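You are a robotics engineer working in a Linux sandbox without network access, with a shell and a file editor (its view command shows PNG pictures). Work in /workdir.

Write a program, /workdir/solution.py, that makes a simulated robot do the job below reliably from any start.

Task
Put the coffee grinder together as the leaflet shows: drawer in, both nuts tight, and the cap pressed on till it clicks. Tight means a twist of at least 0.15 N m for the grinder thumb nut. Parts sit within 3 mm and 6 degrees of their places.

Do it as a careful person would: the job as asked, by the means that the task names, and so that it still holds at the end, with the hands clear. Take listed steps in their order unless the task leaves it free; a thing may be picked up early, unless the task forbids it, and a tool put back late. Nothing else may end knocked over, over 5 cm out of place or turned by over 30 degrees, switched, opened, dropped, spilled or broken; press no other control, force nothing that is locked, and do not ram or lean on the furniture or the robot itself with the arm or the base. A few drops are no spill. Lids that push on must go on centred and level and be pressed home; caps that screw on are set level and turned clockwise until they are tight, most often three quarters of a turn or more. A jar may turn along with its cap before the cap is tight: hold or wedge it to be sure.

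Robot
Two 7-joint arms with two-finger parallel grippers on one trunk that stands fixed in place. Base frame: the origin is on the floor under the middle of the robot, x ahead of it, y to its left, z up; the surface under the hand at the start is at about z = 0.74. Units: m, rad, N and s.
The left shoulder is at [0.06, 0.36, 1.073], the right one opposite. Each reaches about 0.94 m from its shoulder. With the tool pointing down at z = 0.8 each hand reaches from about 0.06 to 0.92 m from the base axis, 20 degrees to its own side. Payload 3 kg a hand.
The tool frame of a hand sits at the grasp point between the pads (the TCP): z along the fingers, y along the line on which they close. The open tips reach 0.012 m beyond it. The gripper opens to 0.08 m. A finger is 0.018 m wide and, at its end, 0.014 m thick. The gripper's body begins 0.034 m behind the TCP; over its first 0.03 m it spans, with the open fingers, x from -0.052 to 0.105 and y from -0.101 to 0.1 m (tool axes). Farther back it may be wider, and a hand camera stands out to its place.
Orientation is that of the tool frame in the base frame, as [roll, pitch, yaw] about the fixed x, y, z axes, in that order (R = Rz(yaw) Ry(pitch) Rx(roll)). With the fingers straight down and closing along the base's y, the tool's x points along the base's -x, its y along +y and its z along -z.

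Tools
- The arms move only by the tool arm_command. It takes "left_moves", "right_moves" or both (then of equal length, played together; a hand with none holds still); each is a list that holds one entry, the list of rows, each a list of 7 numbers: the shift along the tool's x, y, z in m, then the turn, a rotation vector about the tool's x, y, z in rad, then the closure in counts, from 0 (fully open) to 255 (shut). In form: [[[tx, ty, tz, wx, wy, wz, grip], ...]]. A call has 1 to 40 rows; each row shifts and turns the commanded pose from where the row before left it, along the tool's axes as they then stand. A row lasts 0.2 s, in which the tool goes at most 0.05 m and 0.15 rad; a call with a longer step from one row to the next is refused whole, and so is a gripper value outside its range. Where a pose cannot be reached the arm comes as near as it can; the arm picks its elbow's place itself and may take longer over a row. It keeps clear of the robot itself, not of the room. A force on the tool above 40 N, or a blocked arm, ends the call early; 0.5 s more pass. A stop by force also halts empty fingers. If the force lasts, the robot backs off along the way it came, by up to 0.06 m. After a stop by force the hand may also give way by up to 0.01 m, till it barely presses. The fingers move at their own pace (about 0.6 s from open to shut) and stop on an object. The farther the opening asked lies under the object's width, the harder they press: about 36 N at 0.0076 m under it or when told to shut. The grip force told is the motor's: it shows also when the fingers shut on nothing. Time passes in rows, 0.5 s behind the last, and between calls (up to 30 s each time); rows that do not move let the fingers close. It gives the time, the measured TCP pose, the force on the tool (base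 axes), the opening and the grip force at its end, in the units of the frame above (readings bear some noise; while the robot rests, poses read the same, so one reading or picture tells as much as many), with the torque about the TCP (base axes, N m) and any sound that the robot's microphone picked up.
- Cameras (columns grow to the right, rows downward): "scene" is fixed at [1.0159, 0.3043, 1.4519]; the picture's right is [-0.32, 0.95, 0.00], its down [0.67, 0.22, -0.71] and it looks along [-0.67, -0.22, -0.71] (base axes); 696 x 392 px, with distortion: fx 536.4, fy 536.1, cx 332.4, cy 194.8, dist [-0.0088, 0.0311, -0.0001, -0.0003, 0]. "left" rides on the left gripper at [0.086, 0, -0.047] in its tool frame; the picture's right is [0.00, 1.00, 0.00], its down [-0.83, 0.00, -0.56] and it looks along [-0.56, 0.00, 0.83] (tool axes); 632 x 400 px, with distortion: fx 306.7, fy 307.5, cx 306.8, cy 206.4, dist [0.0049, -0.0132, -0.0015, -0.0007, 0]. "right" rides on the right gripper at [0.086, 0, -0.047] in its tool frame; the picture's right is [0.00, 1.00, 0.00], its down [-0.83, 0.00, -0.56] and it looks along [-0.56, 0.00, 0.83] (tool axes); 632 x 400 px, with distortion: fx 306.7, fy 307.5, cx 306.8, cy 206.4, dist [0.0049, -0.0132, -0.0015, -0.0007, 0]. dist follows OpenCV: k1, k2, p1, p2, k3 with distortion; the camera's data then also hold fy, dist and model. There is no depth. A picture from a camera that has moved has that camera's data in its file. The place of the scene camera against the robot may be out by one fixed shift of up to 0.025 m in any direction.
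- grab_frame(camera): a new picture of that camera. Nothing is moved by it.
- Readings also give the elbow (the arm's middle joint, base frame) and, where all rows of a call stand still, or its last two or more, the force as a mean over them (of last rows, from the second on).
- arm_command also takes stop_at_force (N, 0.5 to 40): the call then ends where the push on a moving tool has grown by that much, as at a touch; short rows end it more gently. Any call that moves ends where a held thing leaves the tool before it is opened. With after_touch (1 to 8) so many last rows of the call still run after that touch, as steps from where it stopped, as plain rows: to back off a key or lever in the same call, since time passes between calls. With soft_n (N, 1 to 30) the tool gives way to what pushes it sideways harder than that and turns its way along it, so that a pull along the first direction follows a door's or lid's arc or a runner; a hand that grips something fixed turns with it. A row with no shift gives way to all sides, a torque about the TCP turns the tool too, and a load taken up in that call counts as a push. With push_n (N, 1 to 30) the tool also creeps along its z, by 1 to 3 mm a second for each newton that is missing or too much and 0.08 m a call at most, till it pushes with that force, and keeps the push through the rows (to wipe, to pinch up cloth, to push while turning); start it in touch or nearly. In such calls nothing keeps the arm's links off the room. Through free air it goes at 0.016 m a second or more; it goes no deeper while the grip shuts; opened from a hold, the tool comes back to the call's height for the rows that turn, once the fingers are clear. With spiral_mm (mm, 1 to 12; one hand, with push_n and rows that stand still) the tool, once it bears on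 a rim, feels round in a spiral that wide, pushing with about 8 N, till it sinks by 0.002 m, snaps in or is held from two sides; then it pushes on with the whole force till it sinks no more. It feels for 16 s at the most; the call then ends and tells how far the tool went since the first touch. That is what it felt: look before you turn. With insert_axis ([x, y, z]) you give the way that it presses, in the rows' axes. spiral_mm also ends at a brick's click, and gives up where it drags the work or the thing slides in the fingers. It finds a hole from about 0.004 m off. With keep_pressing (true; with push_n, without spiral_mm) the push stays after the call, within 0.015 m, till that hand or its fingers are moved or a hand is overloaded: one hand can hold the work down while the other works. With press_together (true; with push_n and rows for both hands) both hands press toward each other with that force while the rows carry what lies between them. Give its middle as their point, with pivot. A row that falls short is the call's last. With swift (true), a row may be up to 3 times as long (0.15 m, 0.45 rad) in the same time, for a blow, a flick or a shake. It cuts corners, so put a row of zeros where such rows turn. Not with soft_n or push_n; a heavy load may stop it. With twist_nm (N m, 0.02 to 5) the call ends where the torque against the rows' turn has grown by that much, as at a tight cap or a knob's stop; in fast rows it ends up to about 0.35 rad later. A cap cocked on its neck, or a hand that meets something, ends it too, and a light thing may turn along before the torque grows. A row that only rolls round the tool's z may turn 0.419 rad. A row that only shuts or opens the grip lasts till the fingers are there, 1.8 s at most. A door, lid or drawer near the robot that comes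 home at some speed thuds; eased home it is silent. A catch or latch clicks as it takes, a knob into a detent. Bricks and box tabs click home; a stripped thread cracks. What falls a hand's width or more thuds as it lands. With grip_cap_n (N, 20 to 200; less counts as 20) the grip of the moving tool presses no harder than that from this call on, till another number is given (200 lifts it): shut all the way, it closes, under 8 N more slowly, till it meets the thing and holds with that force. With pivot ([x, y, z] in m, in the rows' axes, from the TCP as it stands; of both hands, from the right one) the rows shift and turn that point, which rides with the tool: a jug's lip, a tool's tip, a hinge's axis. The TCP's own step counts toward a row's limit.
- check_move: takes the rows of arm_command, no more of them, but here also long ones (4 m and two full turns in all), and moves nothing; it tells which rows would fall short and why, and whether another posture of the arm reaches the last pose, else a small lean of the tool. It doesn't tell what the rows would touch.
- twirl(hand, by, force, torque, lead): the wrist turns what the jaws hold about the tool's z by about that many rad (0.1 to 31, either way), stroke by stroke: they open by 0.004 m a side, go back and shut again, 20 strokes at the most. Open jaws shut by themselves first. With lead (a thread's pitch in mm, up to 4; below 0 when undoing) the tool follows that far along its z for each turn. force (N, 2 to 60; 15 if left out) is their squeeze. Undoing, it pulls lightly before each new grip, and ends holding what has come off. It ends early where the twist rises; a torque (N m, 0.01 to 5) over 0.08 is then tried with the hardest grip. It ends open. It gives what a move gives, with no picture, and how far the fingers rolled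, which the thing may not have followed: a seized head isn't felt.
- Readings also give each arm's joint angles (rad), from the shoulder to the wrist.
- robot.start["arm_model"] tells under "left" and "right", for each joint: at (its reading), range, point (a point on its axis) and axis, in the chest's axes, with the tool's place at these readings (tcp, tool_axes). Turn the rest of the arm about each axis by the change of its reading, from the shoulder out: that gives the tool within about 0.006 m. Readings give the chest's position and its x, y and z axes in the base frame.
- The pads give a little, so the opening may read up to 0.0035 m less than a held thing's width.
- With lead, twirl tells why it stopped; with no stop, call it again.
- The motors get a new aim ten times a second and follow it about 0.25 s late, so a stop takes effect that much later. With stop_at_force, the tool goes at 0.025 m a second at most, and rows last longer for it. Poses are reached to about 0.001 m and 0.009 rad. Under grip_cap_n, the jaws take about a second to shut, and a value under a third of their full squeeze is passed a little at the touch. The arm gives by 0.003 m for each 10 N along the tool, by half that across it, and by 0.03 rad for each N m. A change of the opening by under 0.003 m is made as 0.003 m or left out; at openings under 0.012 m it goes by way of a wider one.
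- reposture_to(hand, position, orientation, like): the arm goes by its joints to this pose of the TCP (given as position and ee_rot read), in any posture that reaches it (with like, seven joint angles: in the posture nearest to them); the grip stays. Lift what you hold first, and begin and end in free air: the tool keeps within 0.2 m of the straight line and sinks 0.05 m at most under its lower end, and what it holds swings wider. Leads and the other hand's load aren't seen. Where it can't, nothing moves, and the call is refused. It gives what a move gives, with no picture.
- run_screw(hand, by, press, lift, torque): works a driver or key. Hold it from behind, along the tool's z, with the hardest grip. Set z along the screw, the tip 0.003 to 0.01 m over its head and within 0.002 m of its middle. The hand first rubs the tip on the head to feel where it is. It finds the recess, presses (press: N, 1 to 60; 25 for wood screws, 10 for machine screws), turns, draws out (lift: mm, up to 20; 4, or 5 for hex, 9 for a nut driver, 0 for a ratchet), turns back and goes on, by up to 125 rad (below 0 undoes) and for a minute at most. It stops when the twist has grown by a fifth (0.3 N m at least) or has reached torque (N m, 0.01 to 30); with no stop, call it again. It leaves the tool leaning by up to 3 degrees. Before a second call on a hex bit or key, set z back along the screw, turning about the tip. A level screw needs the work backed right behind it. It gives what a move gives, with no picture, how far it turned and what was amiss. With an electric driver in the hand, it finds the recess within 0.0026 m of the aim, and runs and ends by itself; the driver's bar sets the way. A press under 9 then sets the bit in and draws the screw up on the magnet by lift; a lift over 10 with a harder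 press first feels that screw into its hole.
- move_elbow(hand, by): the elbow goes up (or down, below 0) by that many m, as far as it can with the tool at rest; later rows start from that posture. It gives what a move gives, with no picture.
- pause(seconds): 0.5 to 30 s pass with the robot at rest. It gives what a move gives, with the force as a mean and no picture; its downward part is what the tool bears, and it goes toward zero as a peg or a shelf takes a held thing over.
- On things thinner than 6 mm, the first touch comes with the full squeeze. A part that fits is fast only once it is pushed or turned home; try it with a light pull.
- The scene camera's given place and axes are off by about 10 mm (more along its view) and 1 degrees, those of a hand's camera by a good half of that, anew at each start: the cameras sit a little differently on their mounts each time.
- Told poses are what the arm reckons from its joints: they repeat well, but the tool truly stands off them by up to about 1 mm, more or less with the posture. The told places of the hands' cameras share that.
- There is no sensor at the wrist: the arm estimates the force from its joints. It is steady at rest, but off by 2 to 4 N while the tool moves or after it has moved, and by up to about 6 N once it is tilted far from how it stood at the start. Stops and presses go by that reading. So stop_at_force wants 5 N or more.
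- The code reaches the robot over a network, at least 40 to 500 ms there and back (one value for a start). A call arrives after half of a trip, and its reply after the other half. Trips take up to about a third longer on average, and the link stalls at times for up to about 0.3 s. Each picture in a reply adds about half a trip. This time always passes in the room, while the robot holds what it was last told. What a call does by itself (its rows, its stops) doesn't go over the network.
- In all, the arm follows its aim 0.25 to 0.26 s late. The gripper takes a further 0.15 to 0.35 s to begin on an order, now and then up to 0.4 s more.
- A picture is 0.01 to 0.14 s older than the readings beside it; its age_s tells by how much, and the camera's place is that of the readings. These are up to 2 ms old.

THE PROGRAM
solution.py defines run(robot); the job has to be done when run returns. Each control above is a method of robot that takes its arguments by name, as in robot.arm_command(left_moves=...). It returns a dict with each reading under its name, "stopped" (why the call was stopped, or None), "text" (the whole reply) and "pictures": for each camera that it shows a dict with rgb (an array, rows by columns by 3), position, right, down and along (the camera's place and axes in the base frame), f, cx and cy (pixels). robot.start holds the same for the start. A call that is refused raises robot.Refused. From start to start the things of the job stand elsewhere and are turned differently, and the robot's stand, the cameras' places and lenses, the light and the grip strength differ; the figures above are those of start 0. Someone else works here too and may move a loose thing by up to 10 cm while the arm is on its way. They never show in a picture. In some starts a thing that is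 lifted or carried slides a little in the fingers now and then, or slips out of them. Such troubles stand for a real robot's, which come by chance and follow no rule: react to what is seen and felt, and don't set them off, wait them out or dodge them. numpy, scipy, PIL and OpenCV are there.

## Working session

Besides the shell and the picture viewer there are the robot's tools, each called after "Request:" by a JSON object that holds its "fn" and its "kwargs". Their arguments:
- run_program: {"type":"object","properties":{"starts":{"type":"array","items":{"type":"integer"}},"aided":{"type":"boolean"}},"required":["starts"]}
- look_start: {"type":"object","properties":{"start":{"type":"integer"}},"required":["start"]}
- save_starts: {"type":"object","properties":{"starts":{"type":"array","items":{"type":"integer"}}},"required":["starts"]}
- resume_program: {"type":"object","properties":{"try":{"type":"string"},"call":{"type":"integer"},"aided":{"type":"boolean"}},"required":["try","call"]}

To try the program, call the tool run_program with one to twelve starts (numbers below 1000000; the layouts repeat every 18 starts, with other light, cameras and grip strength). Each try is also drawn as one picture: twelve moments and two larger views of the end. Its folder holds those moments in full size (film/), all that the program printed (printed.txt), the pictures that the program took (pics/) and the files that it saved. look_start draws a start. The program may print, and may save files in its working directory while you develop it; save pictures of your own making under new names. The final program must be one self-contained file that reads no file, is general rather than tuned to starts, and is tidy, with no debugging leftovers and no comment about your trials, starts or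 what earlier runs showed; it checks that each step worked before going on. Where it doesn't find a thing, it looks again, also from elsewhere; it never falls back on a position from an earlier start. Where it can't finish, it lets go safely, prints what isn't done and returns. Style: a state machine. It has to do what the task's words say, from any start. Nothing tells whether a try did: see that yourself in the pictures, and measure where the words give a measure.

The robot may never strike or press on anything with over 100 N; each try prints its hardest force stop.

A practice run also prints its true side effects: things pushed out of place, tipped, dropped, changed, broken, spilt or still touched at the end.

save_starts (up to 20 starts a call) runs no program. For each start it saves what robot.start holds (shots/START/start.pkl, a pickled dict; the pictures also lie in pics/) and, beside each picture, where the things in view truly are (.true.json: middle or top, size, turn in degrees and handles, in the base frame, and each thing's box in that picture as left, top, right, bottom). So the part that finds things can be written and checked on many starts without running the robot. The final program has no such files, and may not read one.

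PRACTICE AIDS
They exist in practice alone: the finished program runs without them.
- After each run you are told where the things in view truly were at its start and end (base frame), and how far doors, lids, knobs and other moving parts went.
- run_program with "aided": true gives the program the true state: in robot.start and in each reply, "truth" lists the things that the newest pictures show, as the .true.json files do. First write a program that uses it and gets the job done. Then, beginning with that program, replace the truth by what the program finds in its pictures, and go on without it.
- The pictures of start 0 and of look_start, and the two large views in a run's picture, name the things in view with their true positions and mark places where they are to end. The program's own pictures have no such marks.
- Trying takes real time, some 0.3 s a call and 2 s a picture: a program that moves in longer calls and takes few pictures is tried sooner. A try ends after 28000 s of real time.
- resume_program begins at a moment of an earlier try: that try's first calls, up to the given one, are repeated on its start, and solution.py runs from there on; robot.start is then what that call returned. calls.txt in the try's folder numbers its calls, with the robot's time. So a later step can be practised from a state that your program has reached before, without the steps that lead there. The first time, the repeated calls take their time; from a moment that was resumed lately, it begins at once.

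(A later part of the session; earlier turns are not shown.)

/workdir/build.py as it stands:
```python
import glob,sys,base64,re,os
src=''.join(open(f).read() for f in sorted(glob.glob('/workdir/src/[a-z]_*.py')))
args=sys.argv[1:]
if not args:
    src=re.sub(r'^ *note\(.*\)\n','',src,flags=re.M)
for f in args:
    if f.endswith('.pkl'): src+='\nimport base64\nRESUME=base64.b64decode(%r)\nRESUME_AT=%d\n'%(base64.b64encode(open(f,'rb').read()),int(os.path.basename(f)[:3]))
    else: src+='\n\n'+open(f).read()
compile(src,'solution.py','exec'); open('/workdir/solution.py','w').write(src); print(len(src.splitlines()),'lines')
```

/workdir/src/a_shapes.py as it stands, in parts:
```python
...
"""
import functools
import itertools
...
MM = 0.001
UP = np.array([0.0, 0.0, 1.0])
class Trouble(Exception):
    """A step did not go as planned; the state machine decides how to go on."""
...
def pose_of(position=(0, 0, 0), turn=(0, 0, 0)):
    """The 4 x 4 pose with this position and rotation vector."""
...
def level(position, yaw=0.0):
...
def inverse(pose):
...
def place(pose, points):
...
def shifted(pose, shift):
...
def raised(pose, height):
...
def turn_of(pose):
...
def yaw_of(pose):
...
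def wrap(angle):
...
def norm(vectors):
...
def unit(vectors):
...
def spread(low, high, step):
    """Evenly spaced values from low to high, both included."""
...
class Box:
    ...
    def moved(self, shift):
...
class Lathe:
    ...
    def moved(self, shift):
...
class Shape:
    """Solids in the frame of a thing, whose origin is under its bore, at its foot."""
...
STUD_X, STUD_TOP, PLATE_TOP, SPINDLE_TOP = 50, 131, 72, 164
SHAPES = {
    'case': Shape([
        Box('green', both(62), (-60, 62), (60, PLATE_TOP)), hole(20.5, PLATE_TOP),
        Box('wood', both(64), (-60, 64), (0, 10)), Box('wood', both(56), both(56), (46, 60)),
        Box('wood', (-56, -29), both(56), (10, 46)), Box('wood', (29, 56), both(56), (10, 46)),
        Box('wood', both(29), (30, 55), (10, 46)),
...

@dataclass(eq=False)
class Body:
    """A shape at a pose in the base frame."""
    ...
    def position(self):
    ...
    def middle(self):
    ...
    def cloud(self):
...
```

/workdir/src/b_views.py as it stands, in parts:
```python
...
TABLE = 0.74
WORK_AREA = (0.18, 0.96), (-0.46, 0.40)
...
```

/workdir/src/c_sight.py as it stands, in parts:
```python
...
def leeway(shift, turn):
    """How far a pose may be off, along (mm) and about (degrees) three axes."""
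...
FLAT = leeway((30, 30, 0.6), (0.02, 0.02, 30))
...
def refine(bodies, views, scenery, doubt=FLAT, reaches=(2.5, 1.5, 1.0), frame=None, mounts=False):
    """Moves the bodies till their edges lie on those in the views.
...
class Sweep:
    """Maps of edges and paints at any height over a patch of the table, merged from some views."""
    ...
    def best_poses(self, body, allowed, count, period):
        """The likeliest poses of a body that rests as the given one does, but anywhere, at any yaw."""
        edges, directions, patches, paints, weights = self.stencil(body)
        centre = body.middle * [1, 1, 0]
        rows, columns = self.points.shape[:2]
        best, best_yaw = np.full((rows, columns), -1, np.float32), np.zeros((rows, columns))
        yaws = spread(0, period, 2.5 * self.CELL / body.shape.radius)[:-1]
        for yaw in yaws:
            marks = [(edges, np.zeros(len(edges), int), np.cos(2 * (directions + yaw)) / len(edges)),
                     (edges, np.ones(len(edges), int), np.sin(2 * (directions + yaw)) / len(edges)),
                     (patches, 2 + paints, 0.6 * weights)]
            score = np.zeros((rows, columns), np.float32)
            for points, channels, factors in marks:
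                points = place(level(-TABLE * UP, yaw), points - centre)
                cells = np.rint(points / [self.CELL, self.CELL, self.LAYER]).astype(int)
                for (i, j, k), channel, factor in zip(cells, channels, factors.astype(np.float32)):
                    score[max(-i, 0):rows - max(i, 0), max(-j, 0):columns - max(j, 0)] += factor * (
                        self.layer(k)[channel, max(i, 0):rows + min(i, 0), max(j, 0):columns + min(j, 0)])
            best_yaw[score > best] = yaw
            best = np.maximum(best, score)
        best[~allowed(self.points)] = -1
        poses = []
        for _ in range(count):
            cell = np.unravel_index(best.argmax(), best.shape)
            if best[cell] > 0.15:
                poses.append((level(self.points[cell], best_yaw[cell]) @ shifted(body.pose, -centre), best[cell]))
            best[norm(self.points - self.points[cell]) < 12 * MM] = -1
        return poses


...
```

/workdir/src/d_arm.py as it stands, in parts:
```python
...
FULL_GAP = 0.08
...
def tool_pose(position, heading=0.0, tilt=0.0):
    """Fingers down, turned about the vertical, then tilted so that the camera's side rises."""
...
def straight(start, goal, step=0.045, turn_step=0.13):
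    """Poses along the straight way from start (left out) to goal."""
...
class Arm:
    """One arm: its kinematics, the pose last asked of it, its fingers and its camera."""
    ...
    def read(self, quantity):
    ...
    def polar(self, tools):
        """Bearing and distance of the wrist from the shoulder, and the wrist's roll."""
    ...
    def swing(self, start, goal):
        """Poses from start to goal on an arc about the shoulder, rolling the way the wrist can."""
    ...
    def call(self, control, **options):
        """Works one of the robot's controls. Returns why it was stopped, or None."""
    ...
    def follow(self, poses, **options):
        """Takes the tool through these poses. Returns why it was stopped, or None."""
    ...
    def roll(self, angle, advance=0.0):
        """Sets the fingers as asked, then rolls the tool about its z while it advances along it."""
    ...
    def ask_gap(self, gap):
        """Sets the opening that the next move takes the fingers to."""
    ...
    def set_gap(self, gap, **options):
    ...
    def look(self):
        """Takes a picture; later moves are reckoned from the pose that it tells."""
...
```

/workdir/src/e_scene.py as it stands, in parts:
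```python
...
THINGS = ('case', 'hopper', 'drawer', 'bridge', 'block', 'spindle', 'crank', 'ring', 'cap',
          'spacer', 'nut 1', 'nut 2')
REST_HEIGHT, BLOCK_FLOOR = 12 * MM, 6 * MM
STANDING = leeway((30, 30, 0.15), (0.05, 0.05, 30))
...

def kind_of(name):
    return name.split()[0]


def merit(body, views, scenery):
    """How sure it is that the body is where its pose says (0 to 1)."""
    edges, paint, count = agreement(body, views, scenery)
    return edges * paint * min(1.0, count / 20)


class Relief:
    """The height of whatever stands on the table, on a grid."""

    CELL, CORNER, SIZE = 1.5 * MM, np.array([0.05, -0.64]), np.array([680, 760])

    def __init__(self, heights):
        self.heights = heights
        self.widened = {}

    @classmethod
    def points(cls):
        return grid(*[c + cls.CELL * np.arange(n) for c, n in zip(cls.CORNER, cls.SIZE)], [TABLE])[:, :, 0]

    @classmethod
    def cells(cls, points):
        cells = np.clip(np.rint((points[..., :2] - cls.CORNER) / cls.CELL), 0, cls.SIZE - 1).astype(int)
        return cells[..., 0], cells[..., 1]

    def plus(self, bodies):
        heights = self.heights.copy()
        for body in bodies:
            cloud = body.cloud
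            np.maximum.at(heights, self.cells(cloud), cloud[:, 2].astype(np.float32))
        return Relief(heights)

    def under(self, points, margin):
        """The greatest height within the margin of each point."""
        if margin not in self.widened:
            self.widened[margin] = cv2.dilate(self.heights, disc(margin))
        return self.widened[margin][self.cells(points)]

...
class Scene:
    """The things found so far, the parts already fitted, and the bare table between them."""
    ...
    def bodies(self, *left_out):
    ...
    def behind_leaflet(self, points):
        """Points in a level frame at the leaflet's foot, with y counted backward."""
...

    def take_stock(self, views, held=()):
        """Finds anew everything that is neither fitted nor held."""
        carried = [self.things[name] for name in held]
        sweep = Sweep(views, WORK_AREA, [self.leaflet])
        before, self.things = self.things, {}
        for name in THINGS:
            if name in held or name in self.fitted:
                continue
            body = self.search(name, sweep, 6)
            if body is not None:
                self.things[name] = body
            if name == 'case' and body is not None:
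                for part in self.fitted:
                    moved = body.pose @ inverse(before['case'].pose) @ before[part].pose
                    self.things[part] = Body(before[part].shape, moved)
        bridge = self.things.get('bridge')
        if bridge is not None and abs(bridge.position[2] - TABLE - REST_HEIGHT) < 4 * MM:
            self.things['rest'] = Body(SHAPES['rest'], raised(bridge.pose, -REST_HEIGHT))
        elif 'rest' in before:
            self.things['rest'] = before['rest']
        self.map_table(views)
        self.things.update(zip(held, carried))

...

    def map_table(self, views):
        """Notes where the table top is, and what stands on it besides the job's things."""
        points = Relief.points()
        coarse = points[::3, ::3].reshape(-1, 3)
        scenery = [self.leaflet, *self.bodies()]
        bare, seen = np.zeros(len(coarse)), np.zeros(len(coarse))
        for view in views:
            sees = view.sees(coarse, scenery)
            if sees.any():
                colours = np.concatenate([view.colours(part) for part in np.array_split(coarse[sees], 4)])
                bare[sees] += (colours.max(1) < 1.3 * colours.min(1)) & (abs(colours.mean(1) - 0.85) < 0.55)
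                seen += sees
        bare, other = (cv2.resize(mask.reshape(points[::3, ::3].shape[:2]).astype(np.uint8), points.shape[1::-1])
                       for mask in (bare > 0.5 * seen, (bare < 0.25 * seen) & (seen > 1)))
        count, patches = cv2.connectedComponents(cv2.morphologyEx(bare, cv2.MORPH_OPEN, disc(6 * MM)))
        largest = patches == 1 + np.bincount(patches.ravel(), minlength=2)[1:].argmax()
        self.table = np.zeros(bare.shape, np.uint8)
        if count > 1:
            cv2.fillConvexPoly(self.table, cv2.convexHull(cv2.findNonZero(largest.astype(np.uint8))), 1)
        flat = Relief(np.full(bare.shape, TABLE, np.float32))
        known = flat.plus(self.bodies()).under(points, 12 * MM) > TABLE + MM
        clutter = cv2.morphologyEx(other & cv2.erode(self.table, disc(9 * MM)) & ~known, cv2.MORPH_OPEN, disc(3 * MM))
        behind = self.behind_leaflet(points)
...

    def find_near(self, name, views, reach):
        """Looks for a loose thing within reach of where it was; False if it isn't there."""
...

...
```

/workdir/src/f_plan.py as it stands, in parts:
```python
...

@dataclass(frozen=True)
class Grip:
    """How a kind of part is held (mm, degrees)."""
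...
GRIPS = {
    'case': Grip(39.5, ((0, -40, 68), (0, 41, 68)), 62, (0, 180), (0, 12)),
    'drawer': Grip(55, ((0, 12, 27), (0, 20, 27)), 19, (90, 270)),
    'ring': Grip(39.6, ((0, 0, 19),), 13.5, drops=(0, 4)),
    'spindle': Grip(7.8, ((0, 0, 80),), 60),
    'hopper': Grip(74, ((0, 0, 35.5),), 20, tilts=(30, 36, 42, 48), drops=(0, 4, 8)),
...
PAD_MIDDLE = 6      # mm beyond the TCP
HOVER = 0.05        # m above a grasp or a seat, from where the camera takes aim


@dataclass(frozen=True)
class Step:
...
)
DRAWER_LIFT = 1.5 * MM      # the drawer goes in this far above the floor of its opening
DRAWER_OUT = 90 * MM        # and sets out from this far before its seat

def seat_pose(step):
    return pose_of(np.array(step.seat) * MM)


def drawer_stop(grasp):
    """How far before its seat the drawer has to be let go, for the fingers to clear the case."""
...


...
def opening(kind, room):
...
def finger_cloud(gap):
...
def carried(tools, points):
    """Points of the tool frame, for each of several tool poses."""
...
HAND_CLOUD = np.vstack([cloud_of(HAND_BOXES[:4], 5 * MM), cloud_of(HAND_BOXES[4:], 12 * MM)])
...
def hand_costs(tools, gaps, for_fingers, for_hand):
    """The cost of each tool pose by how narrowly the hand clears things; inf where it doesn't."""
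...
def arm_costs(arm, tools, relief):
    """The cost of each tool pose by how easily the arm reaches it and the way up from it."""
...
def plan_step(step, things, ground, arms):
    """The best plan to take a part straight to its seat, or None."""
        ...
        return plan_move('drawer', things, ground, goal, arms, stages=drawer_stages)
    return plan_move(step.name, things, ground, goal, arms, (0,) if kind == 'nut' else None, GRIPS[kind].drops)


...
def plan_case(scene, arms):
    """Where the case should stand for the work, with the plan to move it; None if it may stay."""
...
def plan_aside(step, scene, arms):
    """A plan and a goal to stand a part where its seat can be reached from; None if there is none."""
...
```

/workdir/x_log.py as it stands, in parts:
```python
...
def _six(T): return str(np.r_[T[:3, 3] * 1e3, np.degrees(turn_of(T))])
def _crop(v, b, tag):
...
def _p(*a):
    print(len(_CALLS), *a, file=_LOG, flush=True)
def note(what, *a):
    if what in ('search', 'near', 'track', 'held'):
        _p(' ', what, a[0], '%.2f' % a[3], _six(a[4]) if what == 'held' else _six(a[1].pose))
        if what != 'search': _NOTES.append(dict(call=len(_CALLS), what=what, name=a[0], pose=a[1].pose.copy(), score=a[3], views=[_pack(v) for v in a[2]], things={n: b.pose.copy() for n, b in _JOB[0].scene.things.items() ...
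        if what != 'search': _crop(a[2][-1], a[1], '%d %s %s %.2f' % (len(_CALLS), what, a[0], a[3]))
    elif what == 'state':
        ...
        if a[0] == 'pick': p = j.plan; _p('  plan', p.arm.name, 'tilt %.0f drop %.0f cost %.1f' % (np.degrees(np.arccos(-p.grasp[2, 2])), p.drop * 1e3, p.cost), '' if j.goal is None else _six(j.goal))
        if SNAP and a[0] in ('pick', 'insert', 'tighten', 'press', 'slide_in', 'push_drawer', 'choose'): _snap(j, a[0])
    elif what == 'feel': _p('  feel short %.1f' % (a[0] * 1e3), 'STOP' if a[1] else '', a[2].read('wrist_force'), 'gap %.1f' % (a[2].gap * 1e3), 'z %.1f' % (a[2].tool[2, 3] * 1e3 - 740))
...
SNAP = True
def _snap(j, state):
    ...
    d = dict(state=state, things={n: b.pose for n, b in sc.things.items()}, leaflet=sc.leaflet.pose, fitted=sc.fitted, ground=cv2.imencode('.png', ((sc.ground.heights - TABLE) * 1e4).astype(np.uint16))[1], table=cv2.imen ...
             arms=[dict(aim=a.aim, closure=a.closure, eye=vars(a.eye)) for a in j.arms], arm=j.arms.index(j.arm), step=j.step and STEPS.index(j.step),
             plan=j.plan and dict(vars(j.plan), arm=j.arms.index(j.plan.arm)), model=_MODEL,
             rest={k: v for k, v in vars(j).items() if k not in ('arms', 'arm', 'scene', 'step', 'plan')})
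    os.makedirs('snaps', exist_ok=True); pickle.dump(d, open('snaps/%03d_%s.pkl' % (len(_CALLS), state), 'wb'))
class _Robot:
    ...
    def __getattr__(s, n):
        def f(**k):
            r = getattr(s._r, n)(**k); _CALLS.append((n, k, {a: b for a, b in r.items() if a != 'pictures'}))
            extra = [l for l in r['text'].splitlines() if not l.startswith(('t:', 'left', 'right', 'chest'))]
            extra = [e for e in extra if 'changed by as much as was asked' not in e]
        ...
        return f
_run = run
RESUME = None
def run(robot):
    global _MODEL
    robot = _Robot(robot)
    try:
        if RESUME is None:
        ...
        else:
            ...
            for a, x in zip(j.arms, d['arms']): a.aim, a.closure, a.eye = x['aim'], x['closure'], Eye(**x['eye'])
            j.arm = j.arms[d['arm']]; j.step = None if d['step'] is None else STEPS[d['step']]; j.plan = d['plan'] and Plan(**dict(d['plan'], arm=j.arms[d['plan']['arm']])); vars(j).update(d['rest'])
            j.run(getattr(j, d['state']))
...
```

View /workdir/v/a.png

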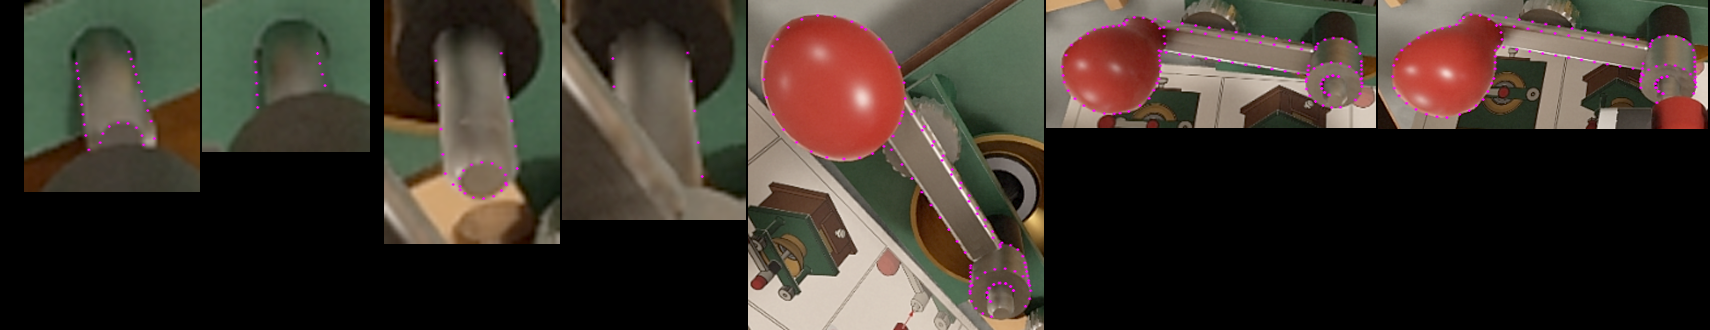

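```bash
cd /workdir; python3 - <<'E'
def sub(f,a,b,n=1):
    s=open('src/'+f).read(); assert s.count(a)==n,(f,a,s.count(a)); open('src/'+f,'w').write(s.replace(a,b))
def cut(f,a,b):
    s=open('src/'+f).read(); i=s.index(a); j=s.index(b,i) if b else len(s); open('src/'+f,'w').write(s[:i]+s[j:]); return s[i:j]
def put(f,before,text):
    s=open('src/'+f).read(); i=s.index(before) if before else len(s); open('src/'+f,'w').write(s[:i]+text+s[i:])
cut('f_plan.py','@dataclass(frozen=True)\nclass Step','DRAWER_LIFT =')
cut('f_plan.py','def seat_pose','def drawer_stop')
sub('f_plan.py',"takes aim\n\n\nDRAWER_LIFT","takes aim\nDRAWER_LIFT")
cut('e_scene.py','def kind_of','def merit')
put('a_shapes.py','@dataclass(eq=False)\nclass Body','''def kind_of(name):
    return name.split()[0]


@dataclass(frozen=True)
class Step:
    """One step of the leaflet, in the case's frame (mm, degrees)."""
    name: str
    seat: tuple
    mouths: tuple = ()      # heights at which the part meets a guide, and the guides
    slump: tuple = (0, 0)   # how far its own weight shifts and tips the part toward +x

    @property
    def pose(self):
        return pose_of(np.array(self.seat) * MM)

    @property
    def resting(self):
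        return self.pose @ pose_of((self.slump[0] * MM, 0, 0), (0, np.radians(self.slump[1]), 0))


STEPS = (
    Step('drawer', (0, -56, 10)),
    Step('ring', (0, 0, 60), ((PLATE_TOP, 'case'),)),
    Step('spindle', (0, 0, 60), ((84, 'ring'),)),
    Step('hopper', (0, 0, PLATE_TOP), ((84, 'ring'),)),
    Step('bridge', (0, 0, 112), ((SPINDLE_TOP, 'spindle'), (STUD_TOP, 'case'))),
    Step('nut 1', (-STUD_X, 0, 120), ((STUD_TOP, 'case'),)),
    Step('nut 2', (STUD_X, 0, 120), ((STUD_TOP, 'case'),)),
    Step('spacer', (0, 0, 120), ((SPINDLE_TOP, 'spindle'),)),
    Step('crank', (0, 0, 140), ((SPINDLE_TOP, 'spindle'),), (2, 4.4)),
    Step('cap', (0, 0, 156), ((SPINDLE_TOP, 'crank'),), (3, 0)),
)


@functools.cache
def assembly(count):
    """The case as one shape with the parts of the first so many steps."""
    solids = [solid.moved(step.pose[:3, 3])
              for step in STEPS[:count] for solid in SHAPES[kind_of(step.name)].solids]
    return Shape(SHAPES['case'].solids + solids, 2 * np.pi)


''')
s=open('src/f_plan.py').read().replace('seat_pose(step)','step.pose').replace("(0,) if kind == 'nut' else None","(0,) if kind in ('nut', 'cap') else None"); open('src/f_plan.py','w').write(s)
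f='e_scene.py'
cut(f,'    def take_stock','    def map_table')
put(f,'    def map_table','''    def riders(self, name):
        """The fitted parts that go wherever this thing goes."""
        return self.fitted if name == 'case' else []

    def take_stock(self, views):
        """Finds anew everything that is not fitted to the case."""
        sweep = Sweep(views, WORK_AREA, [self.leaflet])
        before, self.things = self.things, {}
        for name in THINGS:
            pose, _ = (None, 0) if name in self.fitted else self.search(name, sweep, 6)
            if pose is not None:
                self.things[name] = Body(SHAPES[kind_of(name)], pose)
                for step in STEPS[:len(self.riders(name))]:
                    self.things[step.name] = Body(SHAPES[kind_of(step.name)], pose @ step.resting)
        bridge = self.things.get('bridge')
        if bridge is not None and abs(bridge.position[2] - TABLE - REST_HEIGHT) < 4 * MM:
            self.things['rest'] = Body(SHAPES['rest'], raised(bridge.pose, -REST_HEIGHT))
        elif 'rest' in before:
            self.things['rest'] = before['rest']
        self.map_table(views)

    def search(self, name, sweep, count, heights=None):
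        """The pose that matches a loose thing best in the sweep's views, or None, and its merit."""
        shape = assembly(len(self.fitted)) if name == 'case' else SHAPES[kind_of(name)]
        scenery = [self.leaflet, *self.bodies(name, *self.riders(name))]
        others = self.bodies(name, 'rest', *self.riders(name))
        taken = cKDTree(np.vstack([self.leaflet.position, *[b.cloud[::3] for b in others]])[:, :2])

        def allowed(points):
            behind = self.behind_leaflet(points)
            free = np.isinf(taken.query(points[..., :2], distance_upper_bound=5 * MM)[0])
            return free & ((abs(behind[..., 0]) > 0.21) | (behind[..., 1] < 0))

        poses = []
        if name == 'spindle' and 'block' in self.things:
            poses.append(raised(self.things['block'].pose, BLOCK_FLOOR))
        for height in heights or ((REST_HEIGHT, 0) if name == 'bridge' else (0,)):
            resting = Body(shape, level((TABLE + height) * UP))
            poses += sweep.best_poses(resting, allowed, count, shape.period)
        if name == 'case':      # its front and back look much alike
            poses = [pose @ level((0, 0, 0), turn) for pose in poses[:2] for turn in (0, np.pi)]
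        best, best_merit = None, 0.36
        for pose in poses:
            body = Body(shape, pose)
            refine([body], sweep.views, scenery)
            score = merit(body, sweep.views, scenery)
            note('search', name, body, sweep.views, score)
            if score > best_merit:
                best, best_merit = raised(body.pose, pose[2, 3] - body.position[2]), score
            if score > 0.62 and name != 'case':
                break
        return best, best_merit

''')
cut(f,'    def find_near',None)
put(f,None,'''    def fit(self, name, views, pose, doubt, reaches):
        """Fits a thing to the views, beginning at this pose; returns its merit and its pose."""
        body, scenery = Body(SHAPES[kind_of(name)], pose), self.bodies(name)
        refine([body], views, scenery, doubt, reaches)
        score = merit(body, views, scenery)
        note('fit', name, body, views, score)
        return score, body.pose

    def find_near(self, name, views, reach):
        """Looks for a loose thing within reach of where it was; False if it isn't there."""
        known = self.things[name]
        score, pose = self.fit(name, views, known.pose, FLAT, (4, 2.5, 1.5, 1))
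        if score < 0.55 and name != 'spindle':
            span = reach + known.shape.radius
            area = [(centre - span, centre + span) for centre in known.middle[:2]]
            other, other_score = self.search(name, Sweep(views, area), 3, [known.position[2] - TABLE])
            if other is not None and other_score > score:
                pose, score = other, other_score
        if score > 0.36:
            self.move(name, pose)
        return score > 0.36

    def track(self, name, views):
        """Fits a standing thing to close views; False if they don't bear it out."""
        known = self.things[name]
        upright = level(known.position, yaw_of(known.pose))
        score, pose = self.fit(name, views, upright, STANDING, (2.5, 1.5, 0.8))
        if score > 0.36:
            self.move(name, pose)
        return score > 0.36

    def move(self, name, pose):
        change = pose @ inverse(self.things[name].pose)
        for part in [name, *self.riders(name)]:
            self.things[part].pose = change @ self.things[part].pose
''')
sub('c_sight.py',"poses.append((level(self.points[cell], best_yaw[cell]) @ shifted(body.pose, -centre), best[cell]))","poses.append(level(self.points[cell], best_yaw[cell]) @ shifted(body.pose, -centre))")
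E
cat > src/g_job.py <<'E'


# ---------------------------------------------------------------------------------------------
# The job
# ---------------------------------------------------------------------------------------------

# Survey pictures: the camera's x and y (m), the tool's heading and tilt (degrees).
SURVEY = {
    'right': ((0.30, -0.24, 0, 20), (0.45, 0.05, -50, 15), (0.55, -0.05, 90, 15),
              (0.76, -0.12, 150, 10)),
    'left': ((0.42, 0.2, -90, 15), (0.42, -0.12, -90, 20), (0.66, 0.14, -90, 15),
             (0.70, 0.0, -150, 10), (0.62, 0.0, 0, 10), (0.36, -0.15, 10, 15), (0.33, 0.08, 0, 20)),
}
SURVEY_HEIGHT = TABLE + 0.31
CAMERA = np.array([0.086, 0, -0.047])
IN_HAND = leeway((0.6, 0.4, 0.15), (0.1, 0.5, 0.1))
ON_SEAT = leeway((0.4, 0.4, 2), (1, 1.5, 3))
IN_SLOT = leeway((0.4, 3, 0.3), (0.2, 0.2, 0.5))
AS_GUIDE = leeway((1, 1, 0.15), (0.6, 0.6, 2))
TOUCH = 6               # N
CAP_PRESS = 34          # N
NUT_TWIST = 0.27        # N m
PITCH = 1.0             # mm
THREAD_START = 125.7    # mm: height of a nut's foot when it first meets the thread
PATIENCE = 6            # mishaps borne in one step


class Job:
    """The state machine. Each state is a method that returns the next state, or None at the end."""

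    def __init__(self, robot):
        self.arms = [Arm(robot, 'left'), Arm(robot, 'right')]
        self.arm = None         # the arm at work; the other one is parked
        self.scene = None
        self.plan = None
        self.origin = None      # where the held part was taken from
        self.goal = None        # where it is to stand on the table, if it is not bound for its seat
        self.hold = None        # its pose in the tool frame
        self.retries = 0        # how often it was offered to its seat in vain
        self.case_placed = False
        self.on_seat = False    # this step's part was let go at its seat
        self.fast = False       # and, if a nut or the cap, has come tight or clicked
        self.mishaps = []       # of this step

    def run(self, state=None):
        state = state or self.survey
        while state is not None:
            note('state', state.__name__, self)
            try:
                state = state()
            except Trouble as trouble:
                print(f'{self.step.name}: {trouble}')
                self.mishaps.append(trouble)
                state = self.recover if len(self.mishaps) <= PATIENCE else self.give_up

    @property
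    def done(self):
        return self.scene.fitted if self.scene else []

    @property
    def step(self):
        return STEPS[min(len(self.done), len(STEPS) - 1)]

    @property
    def kind(self):
        return kind_of(self.plan.name)

    @property
    def part(self):
        return self.scene.things[self.plan.name]

    # -- moving -------------------------------------------------------------------------------

    def unhindered(self, stopped):
        if stopped:
            raise Trouble(f'the move was stopped: {stopped}')

    def go(self, poses):
        """A move that nothing should get in the way of."""
        self.unhindered(self.arm.follow(poses))

    def use(self, arm):
        """Parks the other arm and makes this one the arm at work."""
        if arm is not self.arm:
            if self.arm is not None:
                self.park()
            self.arm = arm

    def park(self):
        self.travel(tool_pose((0.35, self.arm.side * 0.62, 1.2), self.arm.side * 0.6))

    def travel(self, goal):
        """Takes the tool up, over everything on the way, and down to the goal."""
        arm = self.arm
        start = arm.aim
        way = np.array([start, *arm.swing(start, goal)])
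        height = SURVEY_HEIGHT
        if self.scene is not None:
            points, held = np.vstack([HAND_CLOUD, finger_cloud(FULL_GAP), finger_cloud(0.03)]), []
            if self.hold is not None:
                points = np.vstack([points, place(self.hold, self.part.shape.cloud)])
                held = [self.plan.name]
            points = carried(way, points)
            lacking = self.scene.relief(*held).under(points, 12 * MM) + 0.02 - points[..., 2]
            height = (way[:, 2, 3] + lacking.max(1)).max()
        ends = [raised(pose, max(height - pose[2, 3], 0)) for pose in (start, goal)]
        step = 0.015 if self.hold is not None and self.kind == 'case' else 0.045
        stages = [start, *[ends[0]] * 2, *arm.swing(*ends), ends[1], goal]
        self.go([p for a, b in zip(stages, stages[1:]) for p in straight(a, b, step, 3.2 * step)])
        if norm(arm.tool[:3, 3] - goal[:3, 3]) > 0.01:
            raise Trouble('the arm did not get to where it was sent')

    def feel(self, goal, step=4 * MM, force=TOUCH):
        """Moves to the goal till it touches something; returns how far short of it it ends."""
        arm = self.arm
        way = unit(goal[:3, 3] - arm.aim[:3, 3])
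        offset = arm.aim[:3, 3] - arm.tool[:3, 3]
        stopped = arm.follow(straight(arm.aim, goal, step), stop_at_force=force)
        short = (goal[:3, 3] - offset - arm.tool[:3, 3]) @ way
        note('feel', short, stopped, arm)
        return short

    def rise(self, height):
        return self.feel(raised(self.arm.aim, height), 5 * MM, 8)

    def height(self):
        """How high the held part's foot is above the case's (mm)."""
        return ((self.arm.tool @ self.hold)[2, 3] - self.scene.case.position[2]) / MM

    def grope(self):
        """Feels for the hole in a spiral, and pushes the held part down into it."""
        arm = self.arm
        down = [float(value) for value in -arm.aim[2, :3]]
        arm.follow([arm.aim] * 2, push_n=7, spiral_mm=3, insert_axis=down)
        arm.aim = arm.tool
        note('grope', self.height())

    def holds_part(self):
        return -4.5 * MM < self.arm.gap - GRIPS[self.kind].width * MM < 2 * MM

    def check_hold(self):
        if not self.holds_part():
            raise Trouble(f'the {self.kind} is not in the fingers')

    def let_go(self, room=8):
        self.arm.set_gap(opening(self.kind, room))
        self.part.pose = self.arm.aim @ self.hold
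        self.hold = None

    # -- looking ------------------------------------------------------------------------------

    def look_round(self, arm):
        self.use(arm)
        arm.ask_gap(FULL_GAP)
        views = []
        for x, y, heading, tilt in SURVEY[arm.name]:
            pose = tool_pose((x, y, SURVEY_HEIGHT), *np.radians([heading, tilt]))
            self.travel(shifted(pose, -pose[:3, :3] @ CAMERA * [1, 1, 0]))
            views.append(arm.look())
        return views

    def look_at(self, point, height):
        """Pictures of a point from this high above the table, from two sides."""
        headings = np.radians(np.arange(0, 360, 20))
        ahead = (TABLE + height - point[2]) * 0.25 - CAMERA[0]
        poses = np.array([level((*point[:2], TABLE + height), heading)
                          @ tool_pose((-ahead, 0, 0), 0, 0.25) for heading in headings])
        relief = self.scene.relief(*([] if self.hold is None else [self.plan.name]))
        costs = arm_costs(self.arm, poses, relief) + hand_costs(poses, (FULL_GAP,), relief, relief)
        views = []
        while len(views) < 2 and np.isfinite(costs.min()):
            self.travel(poses[costs.argmin()])
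            views.append(self.arm.look())
            if self.hold is not None:
                views[-1].foreground.append(Body(self.part.shape, views[-1].tool @ self.hold))
            costs[abs(wrap(headings - headings[costs.argmin()])) < 1.5] = np.inf
        if not views:
            raise Trouble('there is no place to look from')
        return views

    def sight(self):
        """Takes a picture, and measures in it how the held part sits in the fingers."""
        self.check_hold()
        view, part, scenery = self.arm.look(), self.part, self.scene.bodies()
        part.pose = view.tool @ self.hold
        pads = view.tool @ pose_of((0, 0, PAD_MIDDLE * MM))
        refine([part], [view], scenery, IN_HAND, (1.5, 1, 0.7), pads)
        hold = inverse(view.tool) @ part.pose
        note('held', self.plan.name, part, [view], merit(part, [view], scenery), inverse(self.hold) @ hold)
        self.hold = hold
        return view

    def take_aim(self, guide='case'):
        """Measures the held part, the case and the guide in one picture."""
        scene, views = self.scene, [self.sight()]
        if not scene.track('case', views):
            raise Trouble('the case is not where it was')
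        if guide != 'case':
            score, pose = scene.fit(guide, views, scene.things[guide].pose, AS_GUIDE, (2, 1.2, 0.7))
            if score > 0.5:
                scene.move(guide, pose)

    def seat(self, guide='case'):
        """Where the part of this step belongs, lined up with the top of its guide."""
        case = self.scene.case
        seat = level(place(case.pose, self.step.pose[:3, 3]), yaw_of(case.pose))
        if guide != 'case':
            body = self.scene.things[guide]
            seat[:2, 3] = place(body.pose, body.shape.solids[0].corners[:, 1].max() * UP)[:2]
        return seat

    def tool_for(self, pose):
        """The tool pose that brings the held part to this pose."""
        return pose @ self.plan.put_turn @ inverse(self.hold)

    def find_on_seat(self, views):
        """Fits this step's part at its seat or short of it; False if the views don't show it."""
        scene, step = self.scene, self.step
        self.part.pose = scene.case.pose @ step.resting
        if not scene.track('case', views):
            raise Trouble('the case is not where it was')
        way, doubt = (UP, ON_SEAT) if step.mouths else (np.array([0, -1, 0]), IN_SLOT)
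        fits = []
        for short in (0, 3, 6, 9, 12, 16):
            pose = scene.case.pose @ shifted(step.resting, short * MM * way)
            score, pose = scene.fit(step.name, views, pose, doubt, (2.5, 1.5, 0.8))
            fits.append((score - 0.005 * short, pose))
        score, self.part.pose = max(fits, key=lambda fit: fit[0])
        return score > 0.36

    # -- states -------------------------------------------------------------------------------

    def survey(self):
        """Looks over the whole table with both hands' cameras."""
        if self.arm is None:
            for self.arm in self.arms[::-1]:
                self.go([raised(self.arm.aim, max(SURVEY_HEIGHT + 0.03 - self.arm.aim[2, 3], 0))])
        arms = self.arms[::-1] if self.scene is None else self.by_readiness()
        views = [view for arm in arms for view in self.look_round(arm)]
        if self.scene is None:
            self.scene = Scene(views)
        else:
            self.scene.take_stock(views)
        return self.choose

    def by_readiness(self):
        return sorted(self.arms, key=lambda arm: arm is not self.arm)

    def choose(self):
        """Plans the next move: the case to where there is room, or this step's part."""
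        scene, step, arms = self.scene, self.step, self.by_readiness()
        self.plan, self.goal, self.retries, self.on_seat, self.fast = None, None, 0, False, False
        for name in ('case', step.name):
            if name not in scene.things:
                raise Trouble(f'the {kind_of(name)} was not found')
        if not self.case_placed:
            self.plan, self.goal = plan_case(scene, arms) or (None, None)
            self.case_placed = self.plan is None
        self.plan = self.plan or plan_step(step, scene.things, scene.ground, arms)
        if self.plan is None:
            self.plan, self.goal = plan_aside(step, scene, arms) or (None, None)
        if self.plan is None:
            self.case_placed = bool(self.done)
            raise Trouble('no way was found to take the part to its seat')
        return self.pick

    def pick(self):
        """Lines the open fingers up on the part by sight, grips it and lifts it."""
        plan, scene, arm = self.plan, self.scene, self.plan.arm
        self.use(arm)
        before = self.part.pose

        def standing():
            part = self.part
            yaw = yaw_of(part.pose if part.shape.period else before)
            return level(part.position, yaw) @ plan.pick_turn

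        arm.ask_gap(opening(self.kind, 14))
        self.travel(raised(standing() @ plan.grasp, HOVER))
        views = [arm.look()]
        if not scene.find_near(plan.name, views, 0.03):
            raise Trouble(f'the {self.kind} is not where it was')
        if norm(self.part.position - before[:3, 3]) > 6 * MM:
            raise Trouble(f'the {self.kind} has moved')
        grasp = standing() @ plan.grasp
        clear = self.part.cloud[:, 2].max() + 0.02 - grasp[2, 3]
        self.go([raised(grasp, np.clip(clear, 0.02, HOVER - 0.01))])
        if self.feel(grasp, 5 * MM) > 2 * MM:
            raise Trouble(f'the fingers met something on the way to the {self.kind}')
        views.append(arm.look())
        if not scene.track(plan.name, views):
            raise Trouble(f'the {self.kind} is not between the fingers')
        miss = (inverse(arm.aim) @ standing() @ plan.grasp)[:3, 3]
        note('miss', miss)
        if norm(miss) > 1.5 * MM:
            self.feel(standing() @ plan.grasp)
            arm.look()
        self.origin = standing()
        self.hold = inverse(arm.aim) @ self.origin
        self.hold[1, 3] = inverse(plan.grasp)[1, 3]
        arm.set_gap(0)
        self.check_hold()
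        self.go(straight(arm.aim, raised(arm.aim, 0.02), 0.007))
        return self.delivery()

    def delivery(self):
        if self.goal is not None:
            return self.set_down
        return self.slide_in if self.kind == 'drawer' else self.insert

    def set_down(self):
        """Stands the held thing on the table."""
        self.travel(self.tool_for(raised(self.goal, 0.03)))
        self.sight()
        if self.feel(self.tool_for(raised(self.goal, 0.004)), 5 * MM) > 8 * MM:
            raise Trouble(f'something is in the way of the {self.kind}')
        self.feel(self.tool_for(raised(self.goal, -0.001)), 2 * MM)
        self.let_go()
        self.part.pose = self.goal @ self.plan.put_turn
        self.case_placed |= self.kind == 'case'
        self.go([raised(self.arm.aim, HOVER)])
        if not self.scene.find_near(self.plan.name, [self.arm.look()], 0.03):
            raise Trouble(f'the {self.kind} is not where it was set down')
        return self.survey if self.retries else self.choose

    def slide_in(self):
        """Slides the drawer into the case, as far as the fingers can hold it."""
        def drawer_at(out, lift=DRAWER_LIFT):
            return self.tool_for(self.seat() @ pose_of((0, -out, lift)))

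        self.travel(drawer_at(-0.07, 0.15))      # from lower down, the drawer hides the case
        self.take_aim()
        self.travel(drawer_at(DRAWER_OUT, 0.03))
        if self.feel(drawer_at(DRAWER_OUT), 5 * MM) > 2 * MM:
            raise Trouble('the drawer met something before the case')
        self.sight()
        self.feel(drawer_at(DRAWER_OUT - 3 * MM))
        if self.feel(drawer_at(drawer_stop(self.plan.grasp))) > 3 * MM:
            self.feel(drawer_at(DRAWER_OUT))
            raise Trouble('the drawer does not go into the case')
        self.let_go()
        self.on_seat = True
        self.go([raised(self.arm.aim, HOVER)])
        return self.push_drawer

    def push_drawer(self):
        """Pushes the drawer home by its knob, with shut fingers."""
        arm, seat, relief = self.arm, self.seat(), self.scene.relief('drawer')
        out = place(inverse(seat), self.part.position)[1] - 0.01
        pushes = np.array([tool_pose((0, -0.036, 0.022), heading, tilt) for heading, tilt
                           in np.radians([(90, 0), (270, 0), (270, 15), (270, 30), (90, -15)])])
        costs = sum(hand_costs(tools, (0,), relief, relief) + arm_costs(arm, tools, relief)
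                    for tools in (seat @ pose_of((0, y, 0)) @ pushes for y in (out, 0)))
        note('push', costs)

        def fingers_at(y, height=0.0):
            return seat @ pose_of((0, y, height)) @ pushes[costs.argmin()]

        arm.ask_gap(0)
        self.travel(fingers_at(out, HOVER))
        if self.feel(fingers_at(out), 5 * MM) > 5 * MM:
            raise Trouble('the fingers met something before the drawer')
        self.feel(fingers_at(-0.004))
        self.feel(fingers_at(0.002), 1 * MM, 5)
        self.go([fingers_at(-0.015), fingers_at(-0.015, HOVER)])
        arm.set_gap(FULL_GAP)
        return self.check

    def insert(self):
        """Lowers the held part over or into each of its guides, and on to its seat."""
        step, scene = self.step, self.scene

        def part_at(height):
            return self.tool_for(raised(self.seat(guide), (height - step.seat[2]) * MM))

        mouth, guide = step.mouths[0]
        tallest = max(scene.things[name].cloud[:, 2].max() for name in ['case', *self.done])
        self.travel(part_at(max(mouth + 30, (tallest - TABLE) / MM + 12)))
        self.take_aim(guide)
        end = step.seat[2] + self.plan.drop / MM
        for mouth, guide in step.mouths:
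            if self.height() < mouth - 3:
                continue
            if self.feel(part_at(mouth + 5), 5 * MM) > 2 * MM:
                raise Trouble(f'the {self.kind} met something above its seat')
            self.take_aim('case' if guide == 'spindle' else guide)
            self.feel(part_at(mouth + 1.5), 2 * MM)
            self.feel(part_at(max(mouth - 6, end)), 1.5 * MM)
            note('entered', self.height())
            if self.height() > mouth - 2.5:
                self.grope()
            if self.height() > mouth - 2.5:
                raise Trouble(f'the {self.kind} does not go on to its guide')
        if self.kind == 'cap':
            self.press_down()
        elif self.kind != 'nut':
            self.feel(raised(self.arm.aim, (end - self.height()) * MM))
            if self.height() > end + 2:
                raise Trouble(f'the {self.kind} sticks above its seat')
        self.check_hold()
        self.let_go(6.5)
        self.on_seat = True
        if self.kind == 'nut':
            return self.tighten
        self.rise(0.03)
        return self.check

    def press_down(self):
        """Presses straight down on the cap, listening for its click, and eases off again."""
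        arm = self.arm
        self.feel(raised(arm.aim, -0.024), 1.5 * MM, CAP_PRESS)
        self.fast |= 'click' in arm.reading['text']
        note('pressed', self.fast, {k: v for k, v in arm.reading.items() if not k.startswith(('left', 'right', 'chest', 'text', 'truth'))})
        self.go([arm.tool])

    def press_cap(self):
        """Presses the cap home with shut fingers."""
        arm, relief = self.arm, self.scene.relief()
        top = place(self.part.pose, 16 * MM * UP) + 12 * MM * UP
        tools = np.array([tool_pose(top, heading) for heading in np.radians(np.arange(0, 360, 15))])
        tool = tools[(arm_costs(arm, tools, relief) + hand_costs(
            raised(tools, 2 * MM), (0,), relief, relief)).argmin()]
        arm.ask_gap(0)
        self.travel(raised(tool, 0.02))
        self.feel(raised(tool, -4 * MM), 2 * MM)
        self.press_down()
        self.rise(0.03)
        arm.set_gap(opening('cap', 14))
        return self.check

    def strokes(self, point):
        """Where a clockwise stroke of the wrist over this point begins, and how far it can go."""
        arm = self.arm
        bearing = arm.polar(tool_pose(point))[0]
        rolls = spread(*arm.limits[6] + [0.4, -0.4], 0.2)[::-arm.side]
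        tools = np.array([tool_pose(point, bearing + arm.side * roll) for roll in rolls])
        relief = self.scene.relief('case', self.plan.name, *self.done)
        free = np.isfinite(arm_costs(arm, tools, relief) + hand_costs(tools, (0.04,), relief, relief))
        bounds = np.flatnonzero(np.diff(np.r_[0, free, 0])).reshape(-1, 2)
        if not len(bounds) or np.diff(bounds).max() < 3:
            raise Trouble('there is no room to turn the nut')
        first, last = bounds[np.diff(bounds).argmax()] - [0, 1]
        return tools[first], abs(rolls[last] - rolls[first])

    def tighten(self):
        """Runs the nut down its stud in long, lightly gripped strokes, then twists it tight."""
        arm, seat = self.arm, self.seat()
        left = np.clip((self.part.position[2] - seat[2, 3]) / MM, 0, THREAD_START - self.step.seat[2])
        start, stroke = self.strokes(seat[:3, 3] + (left + 16) * MM * UP)
        note('strokes', left, stroke)
        arm.ask_gap(opening('nut', 6.5))
        if norm(arm.tool[:3, 3] - start[:3, 3]) > 5 * MM:
            self.travel(raised(start, 0.03))
            if self.feel(start) > 2 * MM:
                raise Trouble('the fingers met something on the way to the nut')
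        self.unhindered(arm.roll(arm.side * (arm.polar(arm.aim)[2] - arm.polar(start)[2])))
        self.go([start])
        advance = stroke / (2 * np.pi) * PITCH
        count = int(np.ceil(left / advance))
        for number in range(1, count + 1):
            arm.ask_gap(opening('nut', -1.5))
            self.unhindered(arm.roll(stroke, advance * MM))
            self.check_hold()
            note('stroke', arm.tool[:3, 3] * 1e3, arm.read('wrist_force'), arm.read('joint angles'), arm.read('grip_force'))
            arm.ask_gap(opening('nut', 6.5))
            self.unhindered(arm.roll(-stroke if number < count else -stroke / 2))
        stops = 0
        for _ in range(5):
            stopped = arm.call('twirl', hand=arm.name, by=10, lead=PITCH, torque=NUT_TWIST)
            arm.aim = arm.tool
            stops += 'torque' in (stopped or '')
            if stops == 2:
                break
        self.fast = stops == 2
        arm.ask_gap(opening('nut', 14))
        self.rise(0.03)
        return self.check

    def check(self):
        """Makes sure by sight that this step's part sits where it belongs."""
        scene, step = self.scene, self.step
        if not self.find_on_seat([self.arm.look()]):
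            if not self.find_on_seat(self.look_at(self.part.middle, 0.24)):
                self.on_seat = False
                raise Trouble(f'the {self.kind} is not at its seat')
        off = inverse(scene.case.pose @ step.resting) @ self.part.pose
        note('check', step.name, self.fast, off)
        turn = turn_of(off)[:3 if self.part.shape.period else 2]
        seated = norm(off[:3, 3]) < 2.8 * MM and norm(turn) < np.radians(4)
        if not seated or self.kind in ('nut', 'cap') and not self.fast:
            return self.amend
        self.part.pose = scene.case.pose @ step.resting
        scene.fitted.append(step.name)
        self.mishaps, self.on_seat = [], False
        return self.choose if len(self.done) < len(STEPS) else self.finish

    def amend(self):
        """Goes at a part again that is at its seat but not home."""
        print(f'{self.step.name}: not home yet')
        self.mishaps.append('not home')
        if len(self.mishaps) > PATIENCE:
            return self.give_up
        ways = {'drawer': self.push_drawer, 'nut': self.tighten, 'cap': self.press_cap}
        return ways.get(self.kind, self.choose)

    def get_clear(self):
        """Lifts the hand straight up, with the part if it is still held and comes along."""
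        if self.hold is not None and not self.holds_part():
            self.let_go(14)
        if self.rise(0.05) > 0.02 and self.hold is not None:
            self.let_go()
            self.on_seat = self.goal is None
            self.rise(0.05)

    def recover(self):
        """Gets clear after a mishap and looks again before going on."""
        self.get_clear()
        if self.hold is None and not self.on_seat:
            return self.survey
        if self.goal is not None:
            self.goal, self.plan.put_turn, self.retries = self.origin, np.eye(4), 1
            return self.set_down
        before = self.scene.case.pose
        found = self.scene.find_near('case', self.look_at(self.scene.case.middle, 0.33), 0.11)
        if self.hold is None:
            self.on_seat = found
            return self.check if found else self.survey
        self.retries += 1
        if not found or self.retries > 2 or norm(self.scene.case.position - before[:3, 3]) > 0.01:
            self.goal, self.plan.put_turn = self.origin, np.eye(4)
            self.case_placed = bool(self.done)
        return self.delivery()

    def give_up(self):
        """Puts back what is held, takes the hands clear and tells what is left undone."""
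        print('Not done:', ', '.join(step.name for step in STEPS[len(self.done):]))
        with contextlib.suppress(Trouble):
            self.get_clear()
            if self.hold is not None:
                self.goal, self.plan.put_turn = self.origin, np.eye(4)
                self.set_down()
        if self.hold is not None:
            with contextlib.suppress(Trouble):
                self.feel(raised(self.arm.aim, TABLE - self.arm.aim[2, 3]), 5 * MM)
                self.let_go()
        return self.finish

    def finish(self):
        with contextlib.suppress(Trouble):
            self.park()


def run(robot):
    Job(robot).run()
E
sed -i 's/^import functools/import contextlib\nimport functools/' src/a_shapes.py
python3 - <<'E'
s=open('/workdir/x_log.py').read()
s=s.replace("""    if what in ('search', 'near', 'track', 'held'):
        _p(' ', what, a[0], '%.2f' % a[3], _six(a[4]) if what == 'held' else _six(a[1].pose))""","""    if what in ('search', 'fit', 'held'):
        if what == 'search' and a[3] < .3: return
        _p(' ', what, a[0], '%.2f' % a[3], _six(a[4]) if what == 'held' else _six(a[1].pose), _true(a[0], a[1]) if what != 'search' else '')""")
s=s.replace("        if what != 'search': _crop(","        if what != 'search' and (len(_CALLS), a[0]) not in _SEEN: _SEEN.add((len(_CALLS), a[0])); _crop(")
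s=s.replace("def note(what","""_SEEN = set(); _TRUTH = [None]
_TN = {'case': 'grinder case', 'drawer': 'grounds drawer', 'ring': 'grinding ring', 'spindle': 'grinder spindle', 'hopper': 'brass hopper', 'bridge': 'green bridge', 'spacer': 'black spacer', 'crank': 'grinder crank', 'nut': 'grinder thumb nut', 'cap': 'red dome cap', 'block': 'spindle block'}
def _true(name, b):
    T = _TRUTH[0]
    if not T: return ''
    T = [t for t in (T['things'] if isinstance(T, dict) else T) if t['name'] == _TN[kind_of(name)]]
    if not T: return '| unseen'
    t = min(T, key=lambda t: norm(t['centre'] - b.middle))
    return '| true-mine %s tilt %s' % ((t['centre'] - b.middle) * 1e3, t.get('tilt')) + (' dyaw %.1f' % np.degrees(wrap(np.radians(t['yaw']) - yaw_of(b.pose))) if b.shape.period else '')
def note(what""")
s=s.replace("            extra = [l for","            _TRUTH[0] = r.get('truth') or _TRUTH[0]\n            extra = [l for").replace("('t:', 'left', 'right', 'chest'))]","('t:', 'left', 'right', 'chest', 'truth'))]")
s=s.replace("'tighten', 'press', 'slide_in', 'push_drawer', 'choose')","'tighten', 'slide_in', 'push_drawer', 'choose', 'recover', 'check', 'set_down')")
s=s.replace(" step=j.step and STEPS.index(j.step),","").replace(" j.step = None if d['step'] is None else STEPS[d['step']];","")
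s=s.replace("for k, v in vars(j).items() if k not in ('arms', 'arm', 'scene', 'step', 'plan')})","for k, v in vars(j).items() if k not in ('arms', 'arm', 'scene', 'step', 'plan')}); d['rest']['mishaps'] = [str(m) for m in j.mishaps]")
s=s.replace("if SNAP and a[0]","if SNAP and j.scene and a[0]")
s=s.replace("_run = run\n","_run = run\ndef print(*a, file=None, **k):\n    import builtins\n    builtins.print(*a, file=file, **k)\n    if file is None: _p('!!!!', *a)\n")
open('/workdir/x_log.py','w').write(s)
E
python3 - <<'E'
import pickle
d=pickle.load(open('/workdir/runs/012_start0/snaps/149_tighten.pkl','rb')); print(d['rest'],d['fitted'])
E
ls runs/012_start0/snaps
```

```text
{'goal': None, 'hold': array([[-9.99987428e-01,  1.61196206e-04, -5.01170379e-03,
        -1.31036882e-03],
       [ 1.52730295e-04,  9.99998561e-01,  1.68956501e-03,
         4.37156614e-04],
       [ 5.01196893e-03,  1.68877833e-03, -9.99986014e-01,
         1.60768822e-02],
       [ 0.00000000e+00,  0.00000000e+00,  0.00000000e+00,
         1.00000000e+00]]), 'case_placed': True} ['drawer', 'ring', 'spindle', 'hopper', 'bridge']
088_insert.pkl
098_choose.pkl
098_pick.pkl
105_insert.pkl
115_choose.pkl
115_pick.pkl
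122_insert.pkl
136_choose.pkl
136_pick.pkl
143_insert.pkl
149_tighten.pkl
155_choose.pkl
155_pick.pkl
162_insert.pkl
168_tighten.pkl
174_choose.pkl
174_pick.pkl
181_insert.pkl
191_choose.pkl
191_pick.pkl
198_insert.pkl
208_choose.pkl
208_pick.pkl
215_insert.pkl
221_press.pkl
225_choose.pkl
```

```bash
cd /workdir; python3 - <<'E'
def sub(f,a,b,n=1):
    s=open('src/'+f).read(); assert s.count(a)==n,(f,a,s.count(a)); open('src/'+f,'w').write(s.replace(a,b))
f='g_job.py'
sub(f,"self.part.pose = self.arm.aim @ self.hold","self.part.pose = self.arm.tool @ self.hold")
sub(f,"""            if self.height() > mouth - 2.5:
                raise""","""            if self.height() > mouth - 2.5 and self.kind != 'cap':
                raise""")
sub(f,"""        views = []
        for x, y, heading, tilt in SURVEY[arm.name]:
            pose = tool_pose((x, y, SURVEY_HEIGHT), *np.radians([heading, tilt]))
""","""        aside = place(level((0, 0, 0), 2.4 * len(self.mishaps)), np.array([0.025, 0, 0]))
        views = []
        for x, y, heading, tilt in SURVEY[arm.name]:
            spot = (x, y, SURVEY_HEIGHT) + aside * bool(self.mishaps)
            pose = tool_pose(spot, *np.radians([heading, tilt]))
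""")
E
python3 build.py x_log.py runs/012_start0/snaps/143_insert.pkl; python3 -m pyflakes solution.py 2>&1 | head
```

```text
2061 lines
python3.13: No module named pyflakes
```

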